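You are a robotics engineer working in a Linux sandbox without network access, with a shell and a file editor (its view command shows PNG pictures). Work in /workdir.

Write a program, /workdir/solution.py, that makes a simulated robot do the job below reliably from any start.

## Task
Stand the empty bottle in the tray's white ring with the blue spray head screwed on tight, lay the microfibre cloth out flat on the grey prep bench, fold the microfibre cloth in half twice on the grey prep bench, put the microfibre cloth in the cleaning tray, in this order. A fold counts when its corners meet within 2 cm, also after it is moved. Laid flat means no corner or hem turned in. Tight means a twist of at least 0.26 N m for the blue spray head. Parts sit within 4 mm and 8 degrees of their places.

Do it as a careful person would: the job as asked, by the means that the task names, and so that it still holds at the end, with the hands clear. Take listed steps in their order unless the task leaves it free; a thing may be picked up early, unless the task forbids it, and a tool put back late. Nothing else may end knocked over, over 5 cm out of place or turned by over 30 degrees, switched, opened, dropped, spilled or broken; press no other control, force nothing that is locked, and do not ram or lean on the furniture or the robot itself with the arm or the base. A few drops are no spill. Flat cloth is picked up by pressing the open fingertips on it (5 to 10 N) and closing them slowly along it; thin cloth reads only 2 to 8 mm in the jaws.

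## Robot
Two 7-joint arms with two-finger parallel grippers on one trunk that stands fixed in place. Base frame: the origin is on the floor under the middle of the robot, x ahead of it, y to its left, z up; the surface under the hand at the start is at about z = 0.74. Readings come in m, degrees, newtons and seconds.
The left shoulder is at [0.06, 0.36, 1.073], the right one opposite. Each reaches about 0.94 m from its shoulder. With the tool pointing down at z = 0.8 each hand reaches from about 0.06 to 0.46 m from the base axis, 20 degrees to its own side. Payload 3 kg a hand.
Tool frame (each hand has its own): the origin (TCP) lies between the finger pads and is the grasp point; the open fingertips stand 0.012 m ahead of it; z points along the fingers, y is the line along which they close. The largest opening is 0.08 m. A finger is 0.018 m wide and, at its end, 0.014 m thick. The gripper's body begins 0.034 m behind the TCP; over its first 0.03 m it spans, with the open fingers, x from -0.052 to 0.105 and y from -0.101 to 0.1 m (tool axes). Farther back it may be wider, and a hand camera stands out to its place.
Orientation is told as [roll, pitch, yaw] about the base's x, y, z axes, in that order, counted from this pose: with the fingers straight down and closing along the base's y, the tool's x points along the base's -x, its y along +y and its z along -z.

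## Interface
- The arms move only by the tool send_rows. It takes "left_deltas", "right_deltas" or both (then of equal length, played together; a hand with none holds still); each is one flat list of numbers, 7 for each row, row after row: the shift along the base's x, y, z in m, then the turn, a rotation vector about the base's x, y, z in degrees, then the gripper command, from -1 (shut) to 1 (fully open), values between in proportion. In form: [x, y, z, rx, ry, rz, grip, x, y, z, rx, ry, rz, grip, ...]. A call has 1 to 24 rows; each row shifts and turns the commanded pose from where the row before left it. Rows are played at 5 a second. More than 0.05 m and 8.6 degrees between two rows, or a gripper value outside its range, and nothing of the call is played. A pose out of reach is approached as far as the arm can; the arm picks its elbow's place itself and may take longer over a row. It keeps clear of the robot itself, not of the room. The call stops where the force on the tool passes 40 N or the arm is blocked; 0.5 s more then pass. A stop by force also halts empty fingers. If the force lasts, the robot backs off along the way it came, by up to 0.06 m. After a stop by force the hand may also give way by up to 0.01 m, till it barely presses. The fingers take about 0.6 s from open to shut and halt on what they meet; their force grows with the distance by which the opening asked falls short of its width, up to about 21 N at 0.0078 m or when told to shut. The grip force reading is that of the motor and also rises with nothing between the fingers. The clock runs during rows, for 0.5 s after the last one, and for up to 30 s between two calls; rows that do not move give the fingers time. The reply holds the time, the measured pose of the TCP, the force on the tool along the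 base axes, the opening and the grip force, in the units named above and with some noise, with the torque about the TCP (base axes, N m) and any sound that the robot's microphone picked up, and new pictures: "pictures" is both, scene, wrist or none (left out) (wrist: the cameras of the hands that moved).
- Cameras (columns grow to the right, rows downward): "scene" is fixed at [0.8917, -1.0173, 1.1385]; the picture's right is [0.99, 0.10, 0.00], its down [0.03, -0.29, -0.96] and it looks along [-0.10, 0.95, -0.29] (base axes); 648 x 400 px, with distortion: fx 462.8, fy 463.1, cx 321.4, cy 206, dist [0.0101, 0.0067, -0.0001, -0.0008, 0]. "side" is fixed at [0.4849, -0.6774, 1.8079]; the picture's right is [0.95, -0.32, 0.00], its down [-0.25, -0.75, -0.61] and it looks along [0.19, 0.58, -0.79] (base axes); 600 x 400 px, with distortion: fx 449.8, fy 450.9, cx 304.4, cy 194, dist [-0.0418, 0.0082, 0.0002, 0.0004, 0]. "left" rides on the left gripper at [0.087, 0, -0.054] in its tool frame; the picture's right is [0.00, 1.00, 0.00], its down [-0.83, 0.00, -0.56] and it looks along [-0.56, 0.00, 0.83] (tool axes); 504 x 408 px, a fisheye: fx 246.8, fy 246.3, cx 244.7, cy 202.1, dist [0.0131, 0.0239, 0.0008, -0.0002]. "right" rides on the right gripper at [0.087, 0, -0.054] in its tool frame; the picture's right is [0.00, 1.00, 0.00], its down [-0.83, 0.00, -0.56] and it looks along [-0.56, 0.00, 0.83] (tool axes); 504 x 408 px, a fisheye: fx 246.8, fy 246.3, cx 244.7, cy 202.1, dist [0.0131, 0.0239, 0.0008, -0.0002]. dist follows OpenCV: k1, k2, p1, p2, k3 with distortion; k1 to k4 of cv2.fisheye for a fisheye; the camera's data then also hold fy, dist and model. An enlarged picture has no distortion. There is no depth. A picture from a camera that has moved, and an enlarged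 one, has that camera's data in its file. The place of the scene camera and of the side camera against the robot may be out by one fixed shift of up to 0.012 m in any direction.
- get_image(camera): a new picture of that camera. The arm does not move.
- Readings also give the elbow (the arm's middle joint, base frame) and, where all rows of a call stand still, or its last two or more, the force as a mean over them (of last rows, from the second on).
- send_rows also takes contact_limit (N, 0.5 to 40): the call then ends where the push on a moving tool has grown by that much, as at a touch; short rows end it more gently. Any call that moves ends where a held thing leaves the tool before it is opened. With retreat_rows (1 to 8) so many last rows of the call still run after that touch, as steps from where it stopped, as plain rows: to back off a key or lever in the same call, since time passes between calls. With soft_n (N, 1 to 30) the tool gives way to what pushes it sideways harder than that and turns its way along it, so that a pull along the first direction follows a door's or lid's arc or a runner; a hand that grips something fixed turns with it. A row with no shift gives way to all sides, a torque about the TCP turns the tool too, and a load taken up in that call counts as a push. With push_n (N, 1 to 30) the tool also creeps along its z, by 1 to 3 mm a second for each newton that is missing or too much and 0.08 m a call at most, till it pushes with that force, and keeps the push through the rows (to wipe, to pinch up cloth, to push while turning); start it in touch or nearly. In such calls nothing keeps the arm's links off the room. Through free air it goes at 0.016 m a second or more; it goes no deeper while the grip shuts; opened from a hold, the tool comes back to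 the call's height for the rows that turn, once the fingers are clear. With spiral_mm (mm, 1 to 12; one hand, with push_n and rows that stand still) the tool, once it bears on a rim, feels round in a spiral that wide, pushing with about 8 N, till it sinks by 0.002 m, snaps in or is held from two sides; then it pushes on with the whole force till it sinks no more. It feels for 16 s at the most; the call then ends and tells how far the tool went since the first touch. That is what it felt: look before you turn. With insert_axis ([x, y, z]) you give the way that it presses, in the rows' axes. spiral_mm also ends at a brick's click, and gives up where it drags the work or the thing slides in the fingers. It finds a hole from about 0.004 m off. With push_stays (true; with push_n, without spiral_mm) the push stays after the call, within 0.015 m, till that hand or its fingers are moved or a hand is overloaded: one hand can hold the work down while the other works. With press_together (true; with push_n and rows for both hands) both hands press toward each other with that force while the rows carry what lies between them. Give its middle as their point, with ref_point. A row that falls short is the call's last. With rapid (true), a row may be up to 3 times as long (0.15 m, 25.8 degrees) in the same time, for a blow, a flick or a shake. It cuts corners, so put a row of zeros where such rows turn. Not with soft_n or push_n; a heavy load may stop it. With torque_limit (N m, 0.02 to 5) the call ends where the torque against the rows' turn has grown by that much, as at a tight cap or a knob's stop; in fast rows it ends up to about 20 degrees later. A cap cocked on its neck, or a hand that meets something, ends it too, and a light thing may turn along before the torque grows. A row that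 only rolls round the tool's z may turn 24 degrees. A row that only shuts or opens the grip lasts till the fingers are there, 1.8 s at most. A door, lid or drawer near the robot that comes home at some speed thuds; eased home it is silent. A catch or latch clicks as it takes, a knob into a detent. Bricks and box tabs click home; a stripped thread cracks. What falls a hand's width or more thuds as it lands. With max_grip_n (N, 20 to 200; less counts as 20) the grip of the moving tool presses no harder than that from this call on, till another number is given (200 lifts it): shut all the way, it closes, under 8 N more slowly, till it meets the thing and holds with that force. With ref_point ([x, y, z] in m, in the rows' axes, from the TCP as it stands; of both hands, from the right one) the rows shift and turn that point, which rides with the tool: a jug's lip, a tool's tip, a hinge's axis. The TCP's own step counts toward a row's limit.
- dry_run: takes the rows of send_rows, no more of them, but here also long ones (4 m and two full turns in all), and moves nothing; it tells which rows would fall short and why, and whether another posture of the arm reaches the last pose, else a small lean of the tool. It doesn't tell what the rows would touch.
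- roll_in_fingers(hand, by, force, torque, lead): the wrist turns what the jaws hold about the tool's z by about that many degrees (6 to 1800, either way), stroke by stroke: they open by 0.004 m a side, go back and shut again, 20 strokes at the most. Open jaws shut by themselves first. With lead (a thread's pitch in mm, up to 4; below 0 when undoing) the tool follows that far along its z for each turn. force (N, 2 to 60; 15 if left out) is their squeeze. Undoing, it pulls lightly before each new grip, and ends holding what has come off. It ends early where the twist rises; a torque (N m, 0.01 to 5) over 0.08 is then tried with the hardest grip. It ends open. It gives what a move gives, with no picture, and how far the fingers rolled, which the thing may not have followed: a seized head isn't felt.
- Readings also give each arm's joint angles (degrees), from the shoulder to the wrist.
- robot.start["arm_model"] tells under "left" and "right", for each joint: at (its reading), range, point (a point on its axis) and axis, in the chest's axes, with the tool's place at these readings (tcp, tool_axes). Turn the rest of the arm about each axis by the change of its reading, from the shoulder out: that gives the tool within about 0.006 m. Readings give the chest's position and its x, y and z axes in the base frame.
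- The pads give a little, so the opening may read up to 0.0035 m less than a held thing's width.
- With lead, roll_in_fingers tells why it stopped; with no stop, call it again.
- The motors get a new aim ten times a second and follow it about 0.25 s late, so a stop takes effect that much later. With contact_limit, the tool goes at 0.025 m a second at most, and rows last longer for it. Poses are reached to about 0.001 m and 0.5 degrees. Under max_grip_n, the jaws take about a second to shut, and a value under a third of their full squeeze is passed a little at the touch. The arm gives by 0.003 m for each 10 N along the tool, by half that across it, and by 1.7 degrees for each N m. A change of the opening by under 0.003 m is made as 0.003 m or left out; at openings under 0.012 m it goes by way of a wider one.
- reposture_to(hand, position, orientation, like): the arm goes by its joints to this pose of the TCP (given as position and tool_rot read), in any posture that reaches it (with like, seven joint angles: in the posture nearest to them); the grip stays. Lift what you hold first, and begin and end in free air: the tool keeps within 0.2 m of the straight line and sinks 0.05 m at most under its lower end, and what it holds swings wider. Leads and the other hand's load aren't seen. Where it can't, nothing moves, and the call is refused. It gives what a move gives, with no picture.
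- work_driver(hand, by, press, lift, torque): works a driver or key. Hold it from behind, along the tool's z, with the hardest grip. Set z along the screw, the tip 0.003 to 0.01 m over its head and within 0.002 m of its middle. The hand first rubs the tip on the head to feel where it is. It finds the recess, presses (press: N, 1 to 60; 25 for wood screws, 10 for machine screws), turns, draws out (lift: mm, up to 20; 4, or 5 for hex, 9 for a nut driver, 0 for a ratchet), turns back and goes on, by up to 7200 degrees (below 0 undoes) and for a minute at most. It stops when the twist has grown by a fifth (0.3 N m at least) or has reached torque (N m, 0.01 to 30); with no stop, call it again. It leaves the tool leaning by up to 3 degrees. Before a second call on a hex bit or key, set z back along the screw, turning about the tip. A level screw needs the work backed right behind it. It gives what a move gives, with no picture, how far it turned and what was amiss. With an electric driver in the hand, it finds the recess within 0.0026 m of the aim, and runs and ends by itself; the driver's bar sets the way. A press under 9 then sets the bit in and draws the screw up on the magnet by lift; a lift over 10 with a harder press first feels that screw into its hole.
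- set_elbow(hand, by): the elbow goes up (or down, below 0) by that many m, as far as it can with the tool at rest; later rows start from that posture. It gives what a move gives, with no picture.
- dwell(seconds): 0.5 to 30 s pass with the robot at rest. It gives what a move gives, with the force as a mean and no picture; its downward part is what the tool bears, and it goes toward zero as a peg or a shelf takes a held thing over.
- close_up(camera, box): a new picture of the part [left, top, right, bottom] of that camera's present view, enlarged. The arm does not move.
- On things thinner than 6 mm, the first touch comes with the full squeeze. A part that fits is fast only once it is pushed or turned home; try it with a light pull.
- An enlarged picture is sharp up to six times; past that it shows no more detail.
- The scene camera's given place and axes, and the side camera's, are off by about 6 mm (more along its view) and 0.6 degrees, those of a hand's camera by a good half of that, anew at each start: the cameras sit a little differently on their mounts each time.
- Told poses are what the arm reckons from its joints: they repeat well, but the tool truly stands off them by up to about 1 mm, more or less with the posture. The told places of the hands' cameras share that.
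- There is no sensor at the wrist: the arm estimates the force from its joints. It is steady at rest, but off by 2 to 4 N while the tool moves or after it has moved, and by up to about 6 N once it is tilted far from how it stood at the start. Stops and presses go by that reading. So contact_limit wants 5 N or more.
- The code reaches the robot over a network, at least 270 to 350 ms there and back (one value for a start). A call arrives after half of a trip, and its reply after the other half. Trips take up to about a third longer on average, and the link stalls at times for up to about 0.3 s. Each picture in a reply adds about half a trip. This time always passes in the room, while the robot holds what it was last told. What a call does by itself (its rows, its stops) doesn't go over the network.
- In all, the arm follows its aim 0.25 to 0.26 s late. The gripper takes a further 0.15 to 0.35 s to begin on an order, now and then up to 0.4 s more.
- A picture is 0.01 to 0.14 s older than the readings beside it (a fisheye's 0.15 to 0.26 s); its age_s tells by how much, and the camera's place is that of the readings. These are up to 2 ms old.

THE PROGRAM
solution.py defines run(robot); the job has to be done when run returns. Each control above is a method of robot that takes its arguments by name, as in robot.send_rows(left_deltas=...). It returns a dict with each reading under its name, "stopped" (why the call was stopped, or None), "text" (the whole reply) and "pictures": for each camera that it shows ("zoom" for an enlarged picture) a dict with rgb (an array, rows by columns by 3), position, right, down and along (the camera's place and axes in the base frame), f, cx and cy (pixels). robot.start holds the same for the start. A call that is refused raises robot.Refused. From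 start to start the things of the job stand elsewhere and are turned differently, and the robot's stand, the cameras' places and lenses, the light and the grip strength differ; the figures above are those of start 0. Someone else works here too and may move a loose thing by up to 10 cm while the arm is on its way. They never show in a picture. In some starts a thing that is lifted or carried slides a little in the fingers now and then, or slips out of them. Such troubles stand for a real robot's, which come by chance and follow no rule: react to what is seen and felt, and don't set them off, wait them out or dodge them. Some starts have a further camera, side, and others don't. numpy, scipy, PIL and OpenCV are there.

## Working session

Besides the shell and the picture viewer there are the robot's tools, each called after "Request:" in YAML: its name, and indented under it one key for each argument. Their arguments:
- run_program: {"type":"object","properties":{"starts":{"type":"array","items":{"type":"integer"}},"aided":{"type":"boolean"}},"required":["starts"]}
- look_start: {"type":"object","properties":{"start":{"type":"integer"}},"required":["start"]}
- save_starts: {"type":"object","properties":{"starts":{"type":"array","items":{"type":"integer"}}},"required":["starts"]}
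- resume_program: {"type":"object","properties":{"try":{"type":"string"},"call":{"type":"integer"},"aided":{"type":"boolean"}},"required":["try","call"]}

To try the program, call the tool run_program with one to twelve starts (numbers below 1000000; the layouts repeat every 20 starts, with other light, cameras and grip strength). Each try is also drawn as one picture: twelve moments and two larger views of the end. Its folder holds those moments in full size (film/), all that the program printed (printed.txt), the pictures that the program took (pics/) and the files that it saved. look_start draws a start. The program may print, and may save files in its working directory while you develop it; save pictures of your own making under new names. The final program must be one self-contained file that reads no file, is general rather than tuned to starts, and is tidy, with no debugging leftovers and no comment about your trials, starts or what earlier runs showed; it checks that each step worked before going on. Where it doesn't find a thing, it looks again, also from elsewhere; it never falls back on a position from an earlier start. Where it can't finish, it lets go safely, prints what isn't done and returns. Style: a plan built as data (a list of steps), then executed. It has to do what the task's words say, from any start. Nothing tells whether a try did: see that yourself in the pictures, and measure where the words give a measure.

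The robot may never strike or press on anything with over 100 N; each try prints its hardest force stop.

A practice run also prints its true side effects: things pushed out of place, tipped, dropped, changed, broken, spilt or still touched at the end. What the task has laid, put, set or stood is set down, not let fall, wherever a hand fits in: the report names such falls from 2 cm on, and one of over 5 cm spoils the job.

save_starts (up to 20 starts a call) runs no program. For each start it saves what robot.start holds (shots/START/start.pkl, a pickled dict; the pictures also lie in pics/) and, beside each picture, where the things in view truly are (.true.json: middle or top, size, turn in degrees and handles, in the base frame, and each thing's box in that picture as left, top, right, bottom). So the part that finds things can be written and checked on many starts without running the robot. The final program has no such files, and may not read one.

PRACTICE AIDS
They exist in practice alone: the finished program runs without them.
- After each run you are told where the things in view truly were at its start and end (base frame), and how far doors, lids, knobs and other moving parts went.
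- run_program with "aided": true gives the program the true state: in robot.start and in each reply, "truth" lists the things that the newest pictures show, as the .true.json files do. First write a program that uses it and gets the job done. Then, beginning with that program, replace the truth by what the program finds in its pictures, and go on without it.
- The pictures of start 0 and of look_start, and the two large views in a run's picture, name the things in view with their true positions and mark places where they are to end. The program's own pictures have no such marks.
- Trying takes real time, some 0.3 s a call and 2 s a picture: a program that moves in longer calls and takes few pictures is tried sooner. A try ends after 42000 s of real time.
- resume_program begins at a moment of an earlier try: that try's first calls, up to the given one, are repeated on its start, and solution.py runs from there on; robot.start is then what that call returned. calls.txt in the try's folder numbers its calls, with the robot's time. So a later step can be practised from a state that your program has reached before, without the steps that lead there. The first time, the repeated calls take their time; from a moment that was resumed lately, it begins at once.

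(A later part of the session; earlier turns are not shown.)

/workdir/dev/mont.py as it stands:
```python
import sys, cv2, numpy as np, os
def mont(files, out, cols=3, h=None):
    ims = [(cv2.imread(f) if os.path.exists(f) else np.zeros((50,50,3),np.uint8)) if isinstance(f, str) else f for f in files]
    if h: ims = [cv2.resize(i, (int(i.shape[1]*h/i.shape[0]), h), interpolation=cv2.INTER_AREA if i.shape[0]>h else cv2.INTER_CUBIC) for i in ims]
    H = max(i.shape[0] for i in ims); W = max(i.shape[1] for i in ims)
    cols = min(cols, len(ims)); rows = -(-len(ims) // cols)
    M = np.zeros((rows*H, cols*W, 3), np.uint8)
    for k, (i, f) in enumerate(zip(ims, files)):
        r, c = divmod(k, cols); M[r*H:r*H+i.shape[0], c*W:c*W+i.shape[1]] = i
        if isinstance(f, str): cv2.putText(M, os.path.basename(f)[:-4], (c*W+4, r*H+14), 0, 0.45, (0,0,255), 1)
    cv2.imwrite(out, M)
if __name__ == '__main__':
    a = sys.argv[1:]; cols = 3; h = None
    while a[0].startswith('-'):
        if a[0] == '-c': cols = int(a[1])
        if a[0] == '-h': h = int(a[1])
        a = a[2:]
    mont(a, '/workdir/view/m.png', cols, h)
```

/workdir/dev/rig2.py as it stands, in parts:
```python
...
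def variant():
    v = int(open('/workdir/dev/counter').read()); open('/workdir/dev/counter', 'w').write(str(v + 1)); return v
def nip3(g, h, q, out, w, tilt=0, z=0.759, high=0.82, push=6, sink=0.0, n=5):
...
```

Request:
resume_program:
  try: "015_start44"
  call: 38
  aided: true

```text
start 44: the program ran to its end; ended at 149 s after 14 calls; force stops 0; side effects: none; picture: runs/019_start44/film.png
truly, at the start (base frame, m): empty spray bottle middle [0.633, 0.014, 0.822], turned -91.0 degrees; blue spray head middle [0.632, -0.105, 0.844], turned -104.0 degrees; microfibre cloth middle [0.429, -0.193, 0.761], its own corners [[0.386, -0.087, 0.747], [0.407, -0.23, 0.742], [0.387, -0.179, 0.804], [0.508, -0.093, 0.742]], 30% lying open; grey prep bench top [0.665, 0.15, 0.74], turned -90.0 degrees; kit tray top [0.443, 0.46, 0.744], turned -90.0 degrees; new spray trigger middle [0.637, -0.086, 0.902], turned to -0.0 degrees (shut 0.0, open 22.0); steel stand middle [0.631, -0.111, 0.816], turned -104.0 degrees
truly, at the end (base frame, m): empty spray bottle middle [0.695, 0.505, 0.822], turned -80.0 degrees; blue spray head middle [0.632, -0.105, 0.844], turned -104.0 degrees; microfibre cloth middle [0.435, 0.483, 0.754], its own corners [[0.514, 0.425, 0.75], [0.515, 0.415, 0.746], [0.512, 0.439, 0.766], [0.505, 0.41, 0.76]], 26% lying open; grey prep bench top [0.665, 0.15, 0.74], turned -90.0 degrees; kit tray top [0.443, 0.46, 0.744], turned -90.0 degrees; cleaning tray middle [0.475, 0.46, 0.753], turned -90.0 degrees; new spray trigger middle [0.637, -0.086, 0.902], turned to -0.0 degrees (shut 0.0, open 22.0); steel stand middle [0.631, -0.111, 0.816], turned -104.0 degrees
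truly, parts that move: new spray trigger turns from 0 (shut) to 22 (open) degrees: -0 at the start, -0 to -0 on the way, -0 at the end
{'off': 0.07, 'ins': 0.015, 'w': 0.05, 'flip': 0, 'pins': 0.015, 'pw': 0.06}
take2 t122 l(611 274 16) w6.8 (678 53 9) (677 49 2) (665 302 2) (661 304 3) 0.49 0.763
down2 t125 l(607 86 31) w4.6 (680 52 7) (677 47 2) (662 107 32) (660 113 35) 0.26 0.799
fold2 t130 (680 52 5) (677 47 2) (667 60 25) (669 35 18) 0.27 0.783
pick t138 l(594 155 21) w8.1 (679 68 5) (676 64 2) (666 76 23) (667 52 16) 0.23 0.782
tray down t142 l(428 516 29) w7.3 (513 427 10) (515 417 6) (503 440 28) (504 412 20) 0.23 0.789
tray t148 (514 425 10) (515 415 6) (512 439 26) (505 410 20) 0.26 0.783
```

Request:
resume_program:
  try: "015_start44"
  call: 38
  aided: true

```text
start 44: the program ran to its end; ended at 150 s after 14 calls; force stops 0; side effects: none; picture: runs/020_start44/film.png
truly, at the start (base frame, m): empty spray bottle middle [0.633, 0.014, 0.822], turned -91.0 degrees; blue spray head middle [0.632, -0.105, 0.844], turned -104.0 degrees; microfibre cloth middle [0.429, -0.193, 0.761], its own corners [[0.386, -0.087, 0.747], [0.407, -0.23, 0.742], [0.387, -0.179, 0.804], [0.508, -0.093, 0.742]], 30% lying open; grey prep bench top [0.665, 0.15, 0.74], turned -90.0 degrees; kit tray top [0.443, 0.46, 0.744], turned -90.0 degrees; new spray trigger middle [0.637, -0.086, 0.902], turned to -0.0 degrees (shut 0.0, open 22.0); steel stand middle [0.631, -0.111, 0.816], turned -104.0 degrees
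truly, at the end (base frame, m): empty spray bottle middle [0.695, 0.505, 0.822], turned -80.0 degrees; blue spray head middle [0.632, -0.105, 0.844], turned -104.0 degrees; microfibre cloth middle [0.431, 0.447, 0.755], its own corners [[0.516, 0.387, 0.749], [0.515, 0.386, 0.746], [0.511, 0.406, 0.759], [0.496, 0.377, 0.761]], 27% lying open; grey prep bench top [0.665, 0.15, 0.74], turned -90.0 degrees; kit tray top [0.443, 0.46, 0.744], turned -90.0 degrees; cleaning tray middle [0.475, 0.46, 0.753], turned -90.0 degrees; new spray trigger middle [0.637, -0.086, 0.902], turned to -0.0 degrees (shut 0.0, open 22.0); steel stand middle [0.631, -0.111, 0.816], turned -104.0 degrees
truly, parts that move: new spray trigger turns from 0 (shut) to 22 (open) degrees: -0 at the start, -0 to -0 on the way, -0 at the end
{'off': 0.045, 'ins': 0.012, 'w': 0.044, 'flip': 0, 'pins': 0.012, 'pw': 0.05}
take2 t122 l(636 277 16) w4.0 (679 52 9) (677 48 2) (677 294 2) (671 294 5) 0.49 0.766
down2 t126 l(631 81 31) w4.0 (679 45 8) (677 41 2) (660 103 36) (666 96 15) 0.26 0.791
fold2 t131 (686 64 5) (684 60 2) (684 73 16) (678 54 19) 0.26 0.783
pick t138 l(603 174 25) w4.4 (679 70 6) (677 67 2) (677 78 17) (667 61 24) 0.25 0.779
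tray down t143 l(429 515 31) w3.7 (516 403 9) (515 401 6) (511 422 20) (498 401 34) 0.27 0.787
tray t149 (516 387 9) (515 386 6) (511 406 19) (496 377 21) 0.27 0.785
```

Request:
resume_program:
  try: "015_start44"
  call: 38
  aided: true

```text
start 44: the program ran to its end; ended at 150 s after 14 calls; force stops 0; side effects: none; picture: runs/021_start44/film.png
truly, at the start (base frame, m): empty spray bottle middle [0.633, 0.014, 0.822], turned -91.0 degrees; blue spray head middle [0.632, -0.105, 0.844], turned -104.0 degrees; microfibre cloth middle [0.429, -0.193, 0.761], its own corners [[0.386, -0.087, 0.747], [0.407, -0.23, 0.742], [0.387, -0.179, 0.804], [0.508, -0.093, 0.742]], 30% lying open; grey prep bench top [0.665, 0.15, 0.74], turned -90.0 degrees; kit tray top [0.443, 0.46, 0.744], turned -90.0 degrees; new spray trigger middle [0.637, -0.086, 0.902], turned to -0.0 degrees (shut 0.0, open 22.0); steel stand middle [0.631, -0.111, 0.816], turned -104.0 degrees
truly, at the end (base frame, m): empty spray bottle middle [0.695, 0.505, 0.822], turned -80.0 degrees; blue spray head middle [0.632, -0.105, 0.844], turned -104.0 degrees; microfibre cloth middle [0.598, 0.102, 0.75], its own corners [[0.662, 0.179, 0.757], [0.664, 0.165, 0.766], [0.671, 0.175, 0.748], [0.663, 0.177, 0.746]], 26% lying open; grey prep bench top [0.665, 0.15, 0.74], turned -90.0 degrees; kit tray top [0.443, 0.46, 0.744], turned -90.0 degrees; new spray trigger middle [0.637, -0.086, 0.902], turned to -0.0 degrees (shut 0.0, open 22.0); steel stand middle [0.631, -0.111, 0.816], turned -104.0 degrees
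truly, parts that move: new spray trigger turns from 0 (shut) to 22 (open) degrees: -0 at the start, -0 to -0 on the way, -0 at the end
{'off': 0.06, 'ins': 0.015, 'w': 0.05, 'flip': 1, 'pins': 0.015, 'pw': 0.06}
take2 t127 l(616 47 15) w7.9 (668 22 18) (661 18 6) (686 264 11) (681 268 8) 0.48 0.762
down2 t130 l(621 232 31) w7.5 (677 214 33) (669 207 27) (687 269 9) (680 272 7) 0.27 0.799
fold2 t135 (682 276 19) (679 262 28) (688 269 7) (681 272 6) 0.27 0.784
pick t143 l(600 165 20) w13.2 (677 263 19) (676 248 29) (684 256 7) (677 260 5) 0.22 0.78
tray down t145 l(597 66 29) w11.7 (664 169 17) (664 155 27) (673 165 9) (665 167 6) 0.23 0.783
tray t149 (662 179 17) (664 165 26) (671 175 8) (663 177 6) 0.26 0.78
```

Request:
resume_program:
  try: "015_start44"
  call: 38
  aided: true

```text
start 44: the program ran to its end; ended at 137 s after 10 calls; force stops 0; side effects: kit cloth is still touched; picture: runs/022_start44/film.png
truly, at the start (base frame, m): empty spray bottle middle [0.633, 0.014, 0.822], turned -91.0 degrees; blue spray head middle [0.632, -0.105, 0.844], turned -104.0 degrees; microfibre cloth middle [0.429, -0.193, 0.761], its own corners [[0.386, -0.087, 0.747], [0.407, -0.23, 0.742], [0.387, -0.179, 0.804], [0.508, -0.093, 0.742]], 30% lying open; grey prep bench top [0.665, 0.15, 0.74], turned -90.0 degrees; kit tray top [0.443, 0.46, 0.744], turned -90.0 degrees; new spray trigger middle [0.637, -0.086, 0.902], turned to -0.0 degrees (shut 0.0, open 22.0); steel stand middle [0.631, -0.111, 0.816], turned -104.0 degrees
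truly, at the end (base frame, m): empty spray bottle middle [0.695, 0.505, 0.822], turned -80.0 degrees; blue spray head middle [0.632, -0.105, 0.844], turned -104.0 degrees; microfibre cloth middle [0.604, 0.199, 0.753], its own corners [[0.68, 0.256, 0.761], [0.68, 0.243, 0.769], [0.688, 0.249, 0.747], [0.681, 0.252, 0.746]], 21% lying open; grey prep bench top [0.665, 0.15, 0.74], turned -90.0 degrees; kit tray top [0.443, 0.46, 0.744], turned -90.0 degrees; steel stand middle [0.631, -0.111, 0.816], turned -104.0 degrees; new spray trigger middle [0.637, -0.086, 0.902], turned to -0.0 degrees (shut 0.0, open 22.0); cleaning tray middle [0.475, 0.46, 0.753], turned -90.0 degrees
truly, parts that move: new spray trigger turns from 0 (shut) to 22 (open) degrees: -0 at the start, -0 to -0 on the way, -0 at the end
{'off': 0.045, 'ins': 0.012, 'w': 0.044, 'flip': 1, 'pins': 0.02, 'pw': 0.07}
take2 t121 l(631 44 15) w8.6 (670 25 23) (664 23 2) (688 268 11) (682 272 8) 0.49 0.763
down2 t125 l(638 242 31) w8.6 (680 227 34) (673 220 20) (688 274 8) (681 278 7) 0.26 0.785
fold2 t129 (682 282 19) (681 268 30) (689 274 7) (682 278 5) 0.27 0.781
STOP ['stopped in row 6 (left hand): the held thing left the tool; the comman']
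```

```bash
cd /workdir; cat > dev/v2.py <<'E'
import cv2,sys,os,numpy as np
sys.path.insert(0,'/workdir/dev')
from mont import mont
# v2.py cols h runs(comma) names(comma) : cropped montage
L=[]; h=int(sys.argv[2])
for r in sys.argv[3].split(','):
    for n in sys.argv[4].split(','):
        f=f'/workdir/runs/{r}/{n}.png'
        i=cv2.imread(f) if os.path.exists(f) else np.zeros((400,400,3),np.uint8); H,W=i.shape[:2]
        if n.endswith('_o') and n[:4] in('fold','tray'): i=i[70:370,70:370]
        elif n.endswith('s'): i=i[H//5:H*4//5,W//5:W*4//5]
        i=cv2.resize(i,(h,h) if abs(i.shape[1]/i.shape[0]-1)<0.3 else (int(i.shape[1]*h/i.shape[0]),h),interpolation=cv2.INTER_AREA if i.shape[0]>h else cv2.INTER_CUBIC)
        cv2.putText(i,r.replace('_start','/')+' '+n,(3,12),0,0.4,(0,0,255),1); L.append(i)
mont(L,'/workdir/view/m.png',int(sys.argv[1]))
E
python3 dev/v2.py 4 300 019_start44,020_start44,021_start44 down2,fold2_o,fold2s,tray_o
```

```text
(no output)
```

View /workdir/view/m.png

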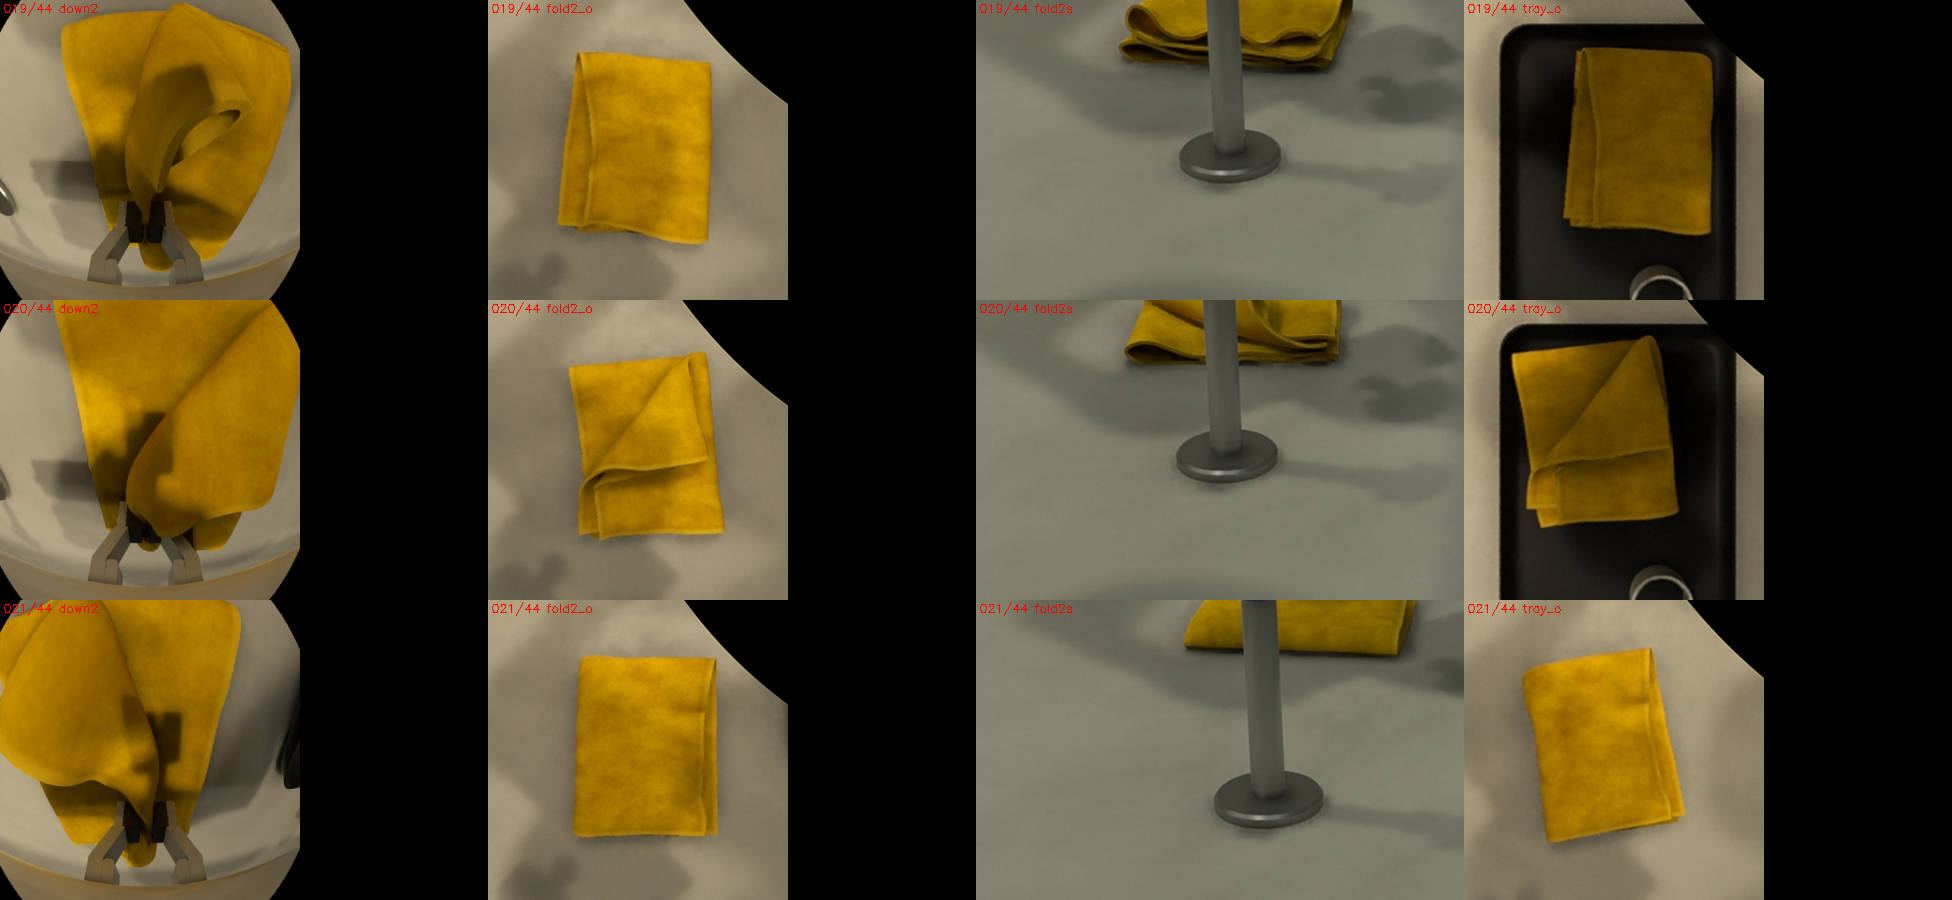

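```bash
cd /workdir; ls runs/009_start0/*.png | xargs -n1 basename | tr '\n' ' '; cat runs/009_start0/solution.py | sed -n 1,60p; python3 dev/mont.py -c 5 -h 330 runs/009_start0/{survey_left,survey_right,fingers_l,pre_left,pre_right,headz,botz,at_left,at_right,over_left,overz,top_left,topz,carry_left,carryz}.png
```

```text
at_left.png at_right.png botz.png carry_left.png carryz.png film.png fingers_l.png fingers_r.png headz.png in_left.png lift_left.png lift_right.png over_right.png over_scene.png overz.png pre_left.png pre_right.png ring_left.png survey_left.png survey_right.png top_left.png top_right.png topz.png import sys, os, time
sys.path.insert(0, '/workdir/dev')
from base import *
def line(g, k):
    L = g.last; b = T(g,'bottle'); h = T(g,'head')
    print(k, 't', L['time'], 'real %.0f' % (time.time()-g.t0), 'R', L['right_position'], L['right_tool_rot'][2], 'T', L['right_torque'][2], L['left_torque'][2], 'F', L['right_contact_force'], 'w', L['right_width'], L['left_width'], L['right_grip_force'], extra(g), 'bot', b['centre'], b['yaw'], b['tilt'], 'head', h['centre'], h['yaw'], h['tilt'])
def axis(h):
    a = np.radians(h['yaw']); return np.array(h['centre'][:2]) + 0.006*np.array([np.cos(a), np.sin(a)])
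def run(robot):
    g = Rig(robot)
    g.go(right=dict(p=[0.47,-0.16,1.12], R=rpy(0,15,0)), left=dict(p=[0.47,0.36,1.12], R=rpy(0,15,0)), step=0.05, pictures='wrist'); keep(g, 'survey'); line(g,'survey')
    p = g.last['pictures']
    g.pic('right', 'fingers_r', [90,230,410,370]); g.pic('left', 'fingers_l', [90,230,410,370])
    b = np.array(T(g,'bottle')['centre']); s = axis(T(g,'head')); yaw = T(g,'head')['yaw'] + 180
    Rl = frame([0,-1,-0.05],[0,0,1]); Rr = rpy(0,0,yaw)
    g.go(left=[dict(p=[b[0], b[1]+0.2, 0.93], R=Rl, n=8), dict(p=[b[0], b[1]+0.1, 0.815], n=4), dict(n=1)], right=dict(p=[s[0], s[1], 0.975], R=Rr, n=10), rapid=True, pictures='wrist'); keep(g, 'pre'); line(g,'pre')
    p = g.last['pictures']
    g.pic('right', 'headz', box_round(p['right'], [*s, 0.905], 0.05)); g.pic('left', 'botz', box_round(p['left'], [*b[:2], 0.82], 0.06))
    b = np.array(T(g,'bottle')['centre']); s = axis(T(g,'head')); yaw = T(g,'head')['yaw'] + 180; Rr = rpy(0,0,yaw)
    g.go(left=[dict(p=[b[0], b[1]+0.06, 0.815], step=0.03), dict(p=[b[0], b[1]+0.002, 0.815], step=0.02), dict(n=1)], right=[dict(p=[s[0], s[1], 0.965], R=Rr), dict(p=[s[0], s[1], 0.920], step=0.015)], pictures='wrist'); keep(g, 'at'); line(g,'at')
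    g.go(left=dict(g=-1, n=1), right=dict(g=-1, n=1))
    g.go(right=[dict(p=[s[0], s[1], 0.94], step=0.01), dict(p=[s[0], s[1], 1.08], step=0.03)], left=dict(n=1), pictures='wrist'); keep(g, 'lift'); line(g,'lift')
    b = np.array(T(g,'bottle')['centre'])
    g.go(right=dict(p=[b[0], b[1], 1.08], step=0.02), pictures='both'); keep(g, 'over'); line(g,'over')
    g.pic('right', 'overz', box_round(g.last['pictures']['right'], [*b[:2], 0.96], 0.06))
    g.go(right=[dict(p=[b[0], b[1], 1.055], step=0.01), dict(p=[b[0], b[1], 0.955], step=0.025)]); line(g,'down')
    g.go(right=dict(p=[b[0], b[1], 0.925], step=0.005), contact_limit=6); line(g,'touch')
    for k in range(5):
        R = g.rot('right')
        rep = g.go(right=[dict(R=rv([0,0,-90]) @ R), dict(R=rv([0,0,-180]) @ R)], turn=15.1, push_n=4, torque_limit=0.3); line(g,'stroke')
        if rep['stopped']: break
        p = g.pos('right'); R = g.rot('right')
        g.go(right=[dict(g=0.0, n=3), dict(p=p + [0,0,0.032], n=2), dict(R=rv([0,0,90])@R, n=4), dict(R=rv([0,0,180])@R, n=4), dict(n=1), dict(p=p+[0,0,0.001], n=2), dict(n=1), dict(g=-1, n=1)], rapid=True); line(g,'regrasp')
    for k in range(8):
        g.go(right=dict(R=rv([0,0,-6]) @ g.rot('right')), turn=6.1); line(g,k)
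        if g.last['right_width'] > 0.0198 or g.last['right_torque'][2] > 0.65: break
    p = g.pos('right'); yaw = T(g,'head')['yaw'] % 180; yaw = yaw - 180 * (yaw > 120)
    g.go(right=[dict(R=rv([0,0,3]) @ g.rot('right')), dict(g=1, n=4), dict(p=p+[0,0,0.06], n=2), dict(p=[0.45,-0.3,1.08], R=rpy(0,0,0), n=8)], left=[dict(n=1), dict(g=1, n=6), dict(p=g.pos('left')+[0,0.1,0.0], n=3), dict(p=g.pos('left')+[-0.02,0.15,0.17], n=4), dict(p=[b[0],b[1],0.995], R=rpy(0,0,yaw), n=9)], rapid=True, pictures='wrist'); keep(g, 'top'); line(g,'top'); g.show('top')
    s = axis(T(g,'head')); yaw += (T(g,'head')['yaw'] - yaw + 90) % 180 - 90
    g.pic('left', 'topz', box_round(g.last['pictures']['left'], [*s, 0.89], 0.06))
    g.go(left=[dict(p=[s[0], s[1], 0.98], R=rpy(0,0,yaw)), dict(p=[s[0], s[1], 0.932], step=0.015), dict(n=1), dict(g=-1, n=1)])
    ring = np.array(T(g,'kit tray')['top'][:2]) + [0.137, 0.045]
    g.go(left=[dict(p=[s[0], s[1], 0.94], step=0.008), dict(p=[ring[0]-0.02, ring[1]-0.24, 0.94], R=rpy(0,0,0), step=0.03), dict(p=[ring[0]-0.02, ring[1]-0.2, 0.978], step=0.02), dict(p=[ring[0]+0.02, ring[1]-0.075, 0.978], step=0.03)], pictures='wrist'); keep(g, 'carry'); line(g,'carry')
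    g.pic('left', 'carryz', box_round(g.last['pictures']['left'], [ring[0], ring[1]-0.04, 0.78], 0.09))
    g.go(left=[dict(p=[ring[0], ring[1], 0.978], step=0.02)], pictures='wrist'); keep(g, 'ring'); line(g,'ring')
    g.go(left=dict(p=[ring[0], ring[1], 0.925], step=0.005), contact_limit=6, pictures='wrist'); keep(g, 'in'); line(g,'in'); g.show('in')
```

View /workdir/view/m.png

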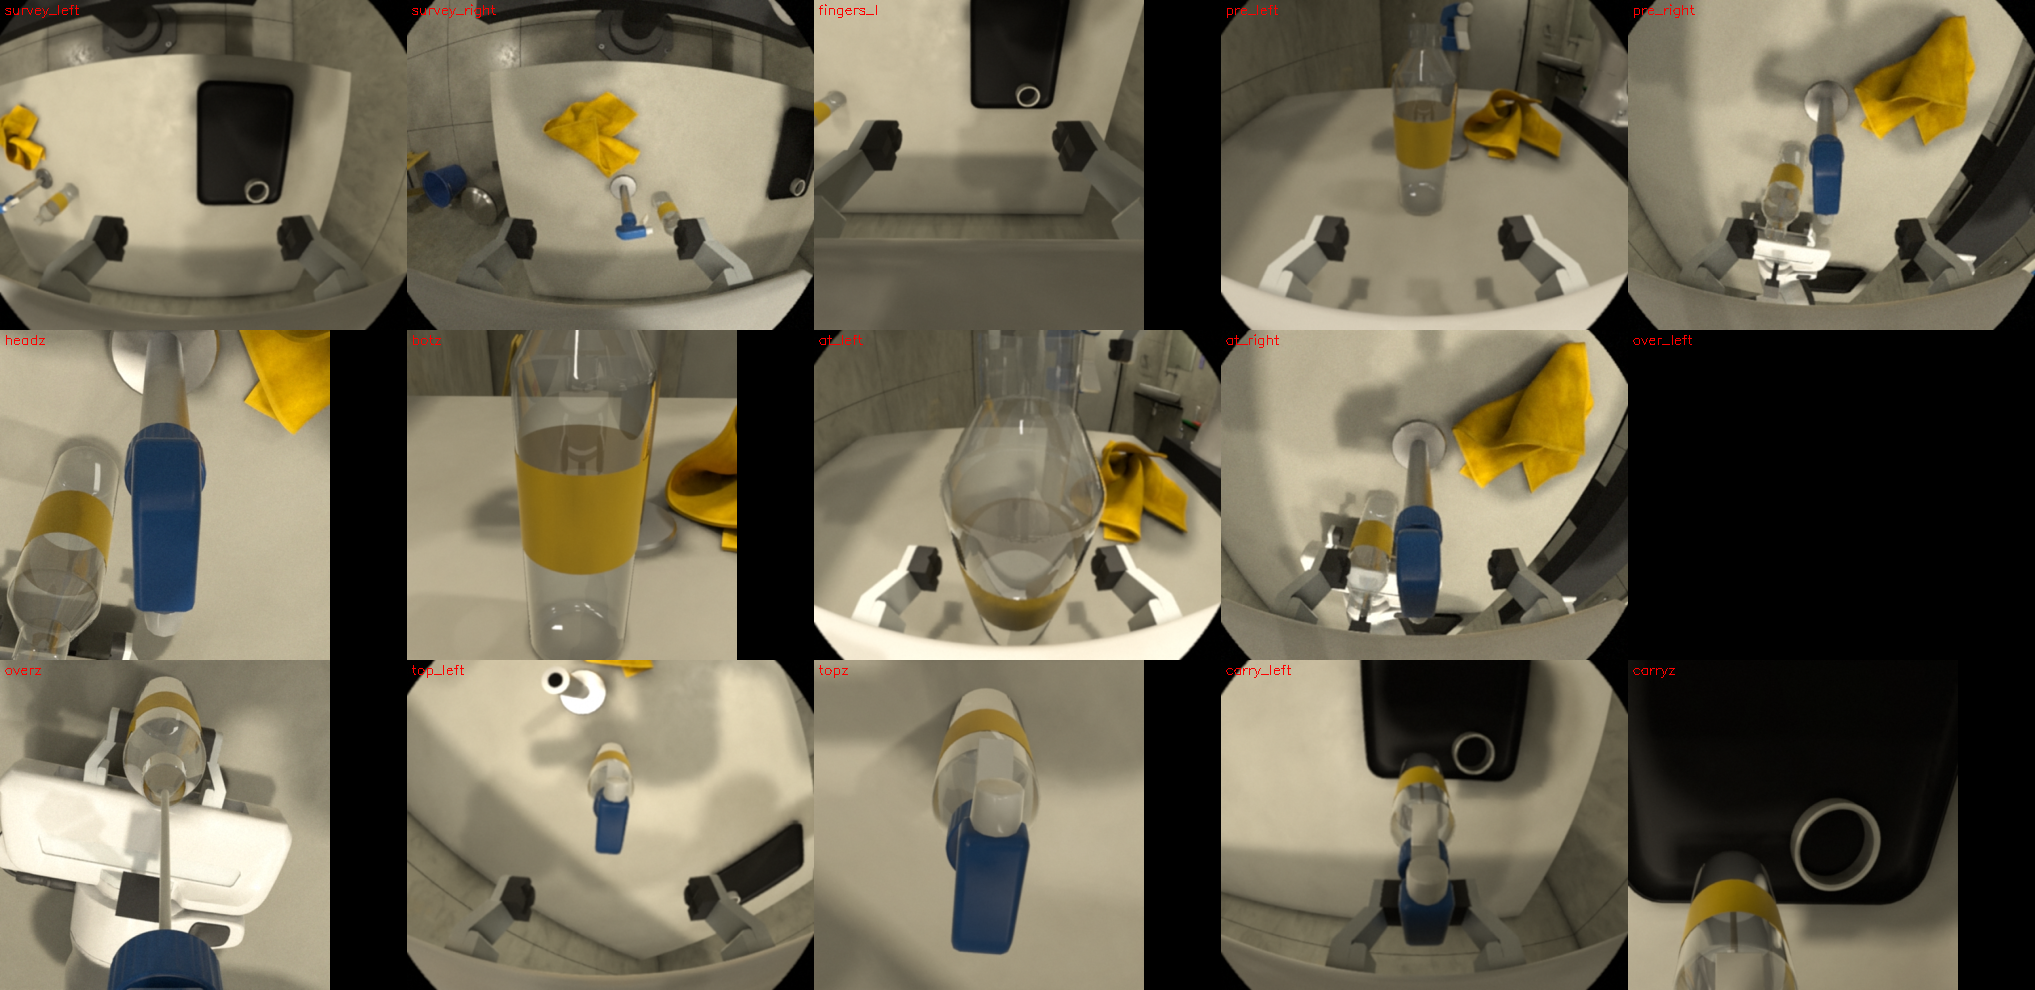

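```bash
cd /workdir; ls runs/002_start0/*.png | xargs -n1 basename | tr '\n' ' '; python3 - <<'E'
import pickle,sys
sys.path.insert(0,'dev')
from base import *
d=pickle.load(open('runs/002_start0/head_side_z.pkl','rb')); p=d['pic']
print({k:v for k,v in p.items() if k!='rgb'}); 
for t in d['truth']: print(t)
E
python3 dev/mont.py -c 4 -h 500 runs/002_start0/head_side_z.png runs/002_start0/ring_z.png runs/009_start1/headz.png runs/009_start11/topz.png
```

```text
bot_side_z.png cloth_top.png cloth_top_z.png film.png head_side.png head_side_z.png ring_z.png scene.png scene_z.png tray_top.png {'position': array([ 0.4143, -0.1106,  1.046 ]), 'right': array([9.0e-04, 1.0e+00, 5.4e-03]), 'down': array([ 0.5881, -0.0049,  0.8087]), 'along': array([ 0.8087,  0.0025, -0.5881]), 'f': 1220.1, 'cx': 258.0, 'cy': 249.6, 'age_s': 0.221}
{'name': 'empty spray bottle', 'centre': [0.653, -0.015, 0.822], 'size': [0.048, 0.047, 0.164], 'yaw': -89.0, 'tilt': 0, 'foot_top_z': [0.74, 0.904]}
{'name': 'blue spray head', 'centre': [0.617, -0.111, 0.844], 'size': [0.064, 0.028, 0.178], 'yaw': -78.0, 'tilt': 0, 'foot_top_z': [0.755, 0.933]}
{'name': 'microfibre cloth', 'centre': [0.479, -0.193, 0.761], 'corners': [[0.387, -0.162, 0.748], [0.463, -0.302, 0.763], [0.585, -0.148, 0.747], [0.436, -0.087, 0.747]], 'top_z': 0.819, 'own_corners': [[0.436, -0.087, 0.747], [0.457, -0.23, 0.742], [0.437, -0.179, 0.804], [0.558, -0.093, 0.742]], 'lies_open': 0.3}
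{'name': 'grey prep bench', 'top': [0.715, 0.15, 0.74], 'size': [1.19, 0.79], 'yaw': -90.0}
{'name': 'kit tray', 'top': [0.493, 0.46, 0.744], 'size': [0.2, 0.216], 'yaw': -90.0}
{'name': 'new spray trigger', 'centre': [0.613, -0.093, 0.902], 'moves': 'turns', 'axis': [-0.98, -0.2, 0.0], 'pivot': [0.614, -0.097, 0.919], 'now': -0.0, 'shut_open': [0.0, 22.0]}
{'name': 'cleaning tray', 'centre': [0.525, 0.46, 0.753], 'size': [0.22, 0.3, 0.026], 'yaw': -90.0, 'tilt': 0, 'foot_top_z': [0.74, 0.766]}
{'name': 'steel stand', 'centre': [0.618, -0.117, 0.816], 'size': [0.068, 0.068, 0.152], 'yaw': -78.0, 'tilt': 0, 'foot_top_z': [0.74, 0.892]}
```

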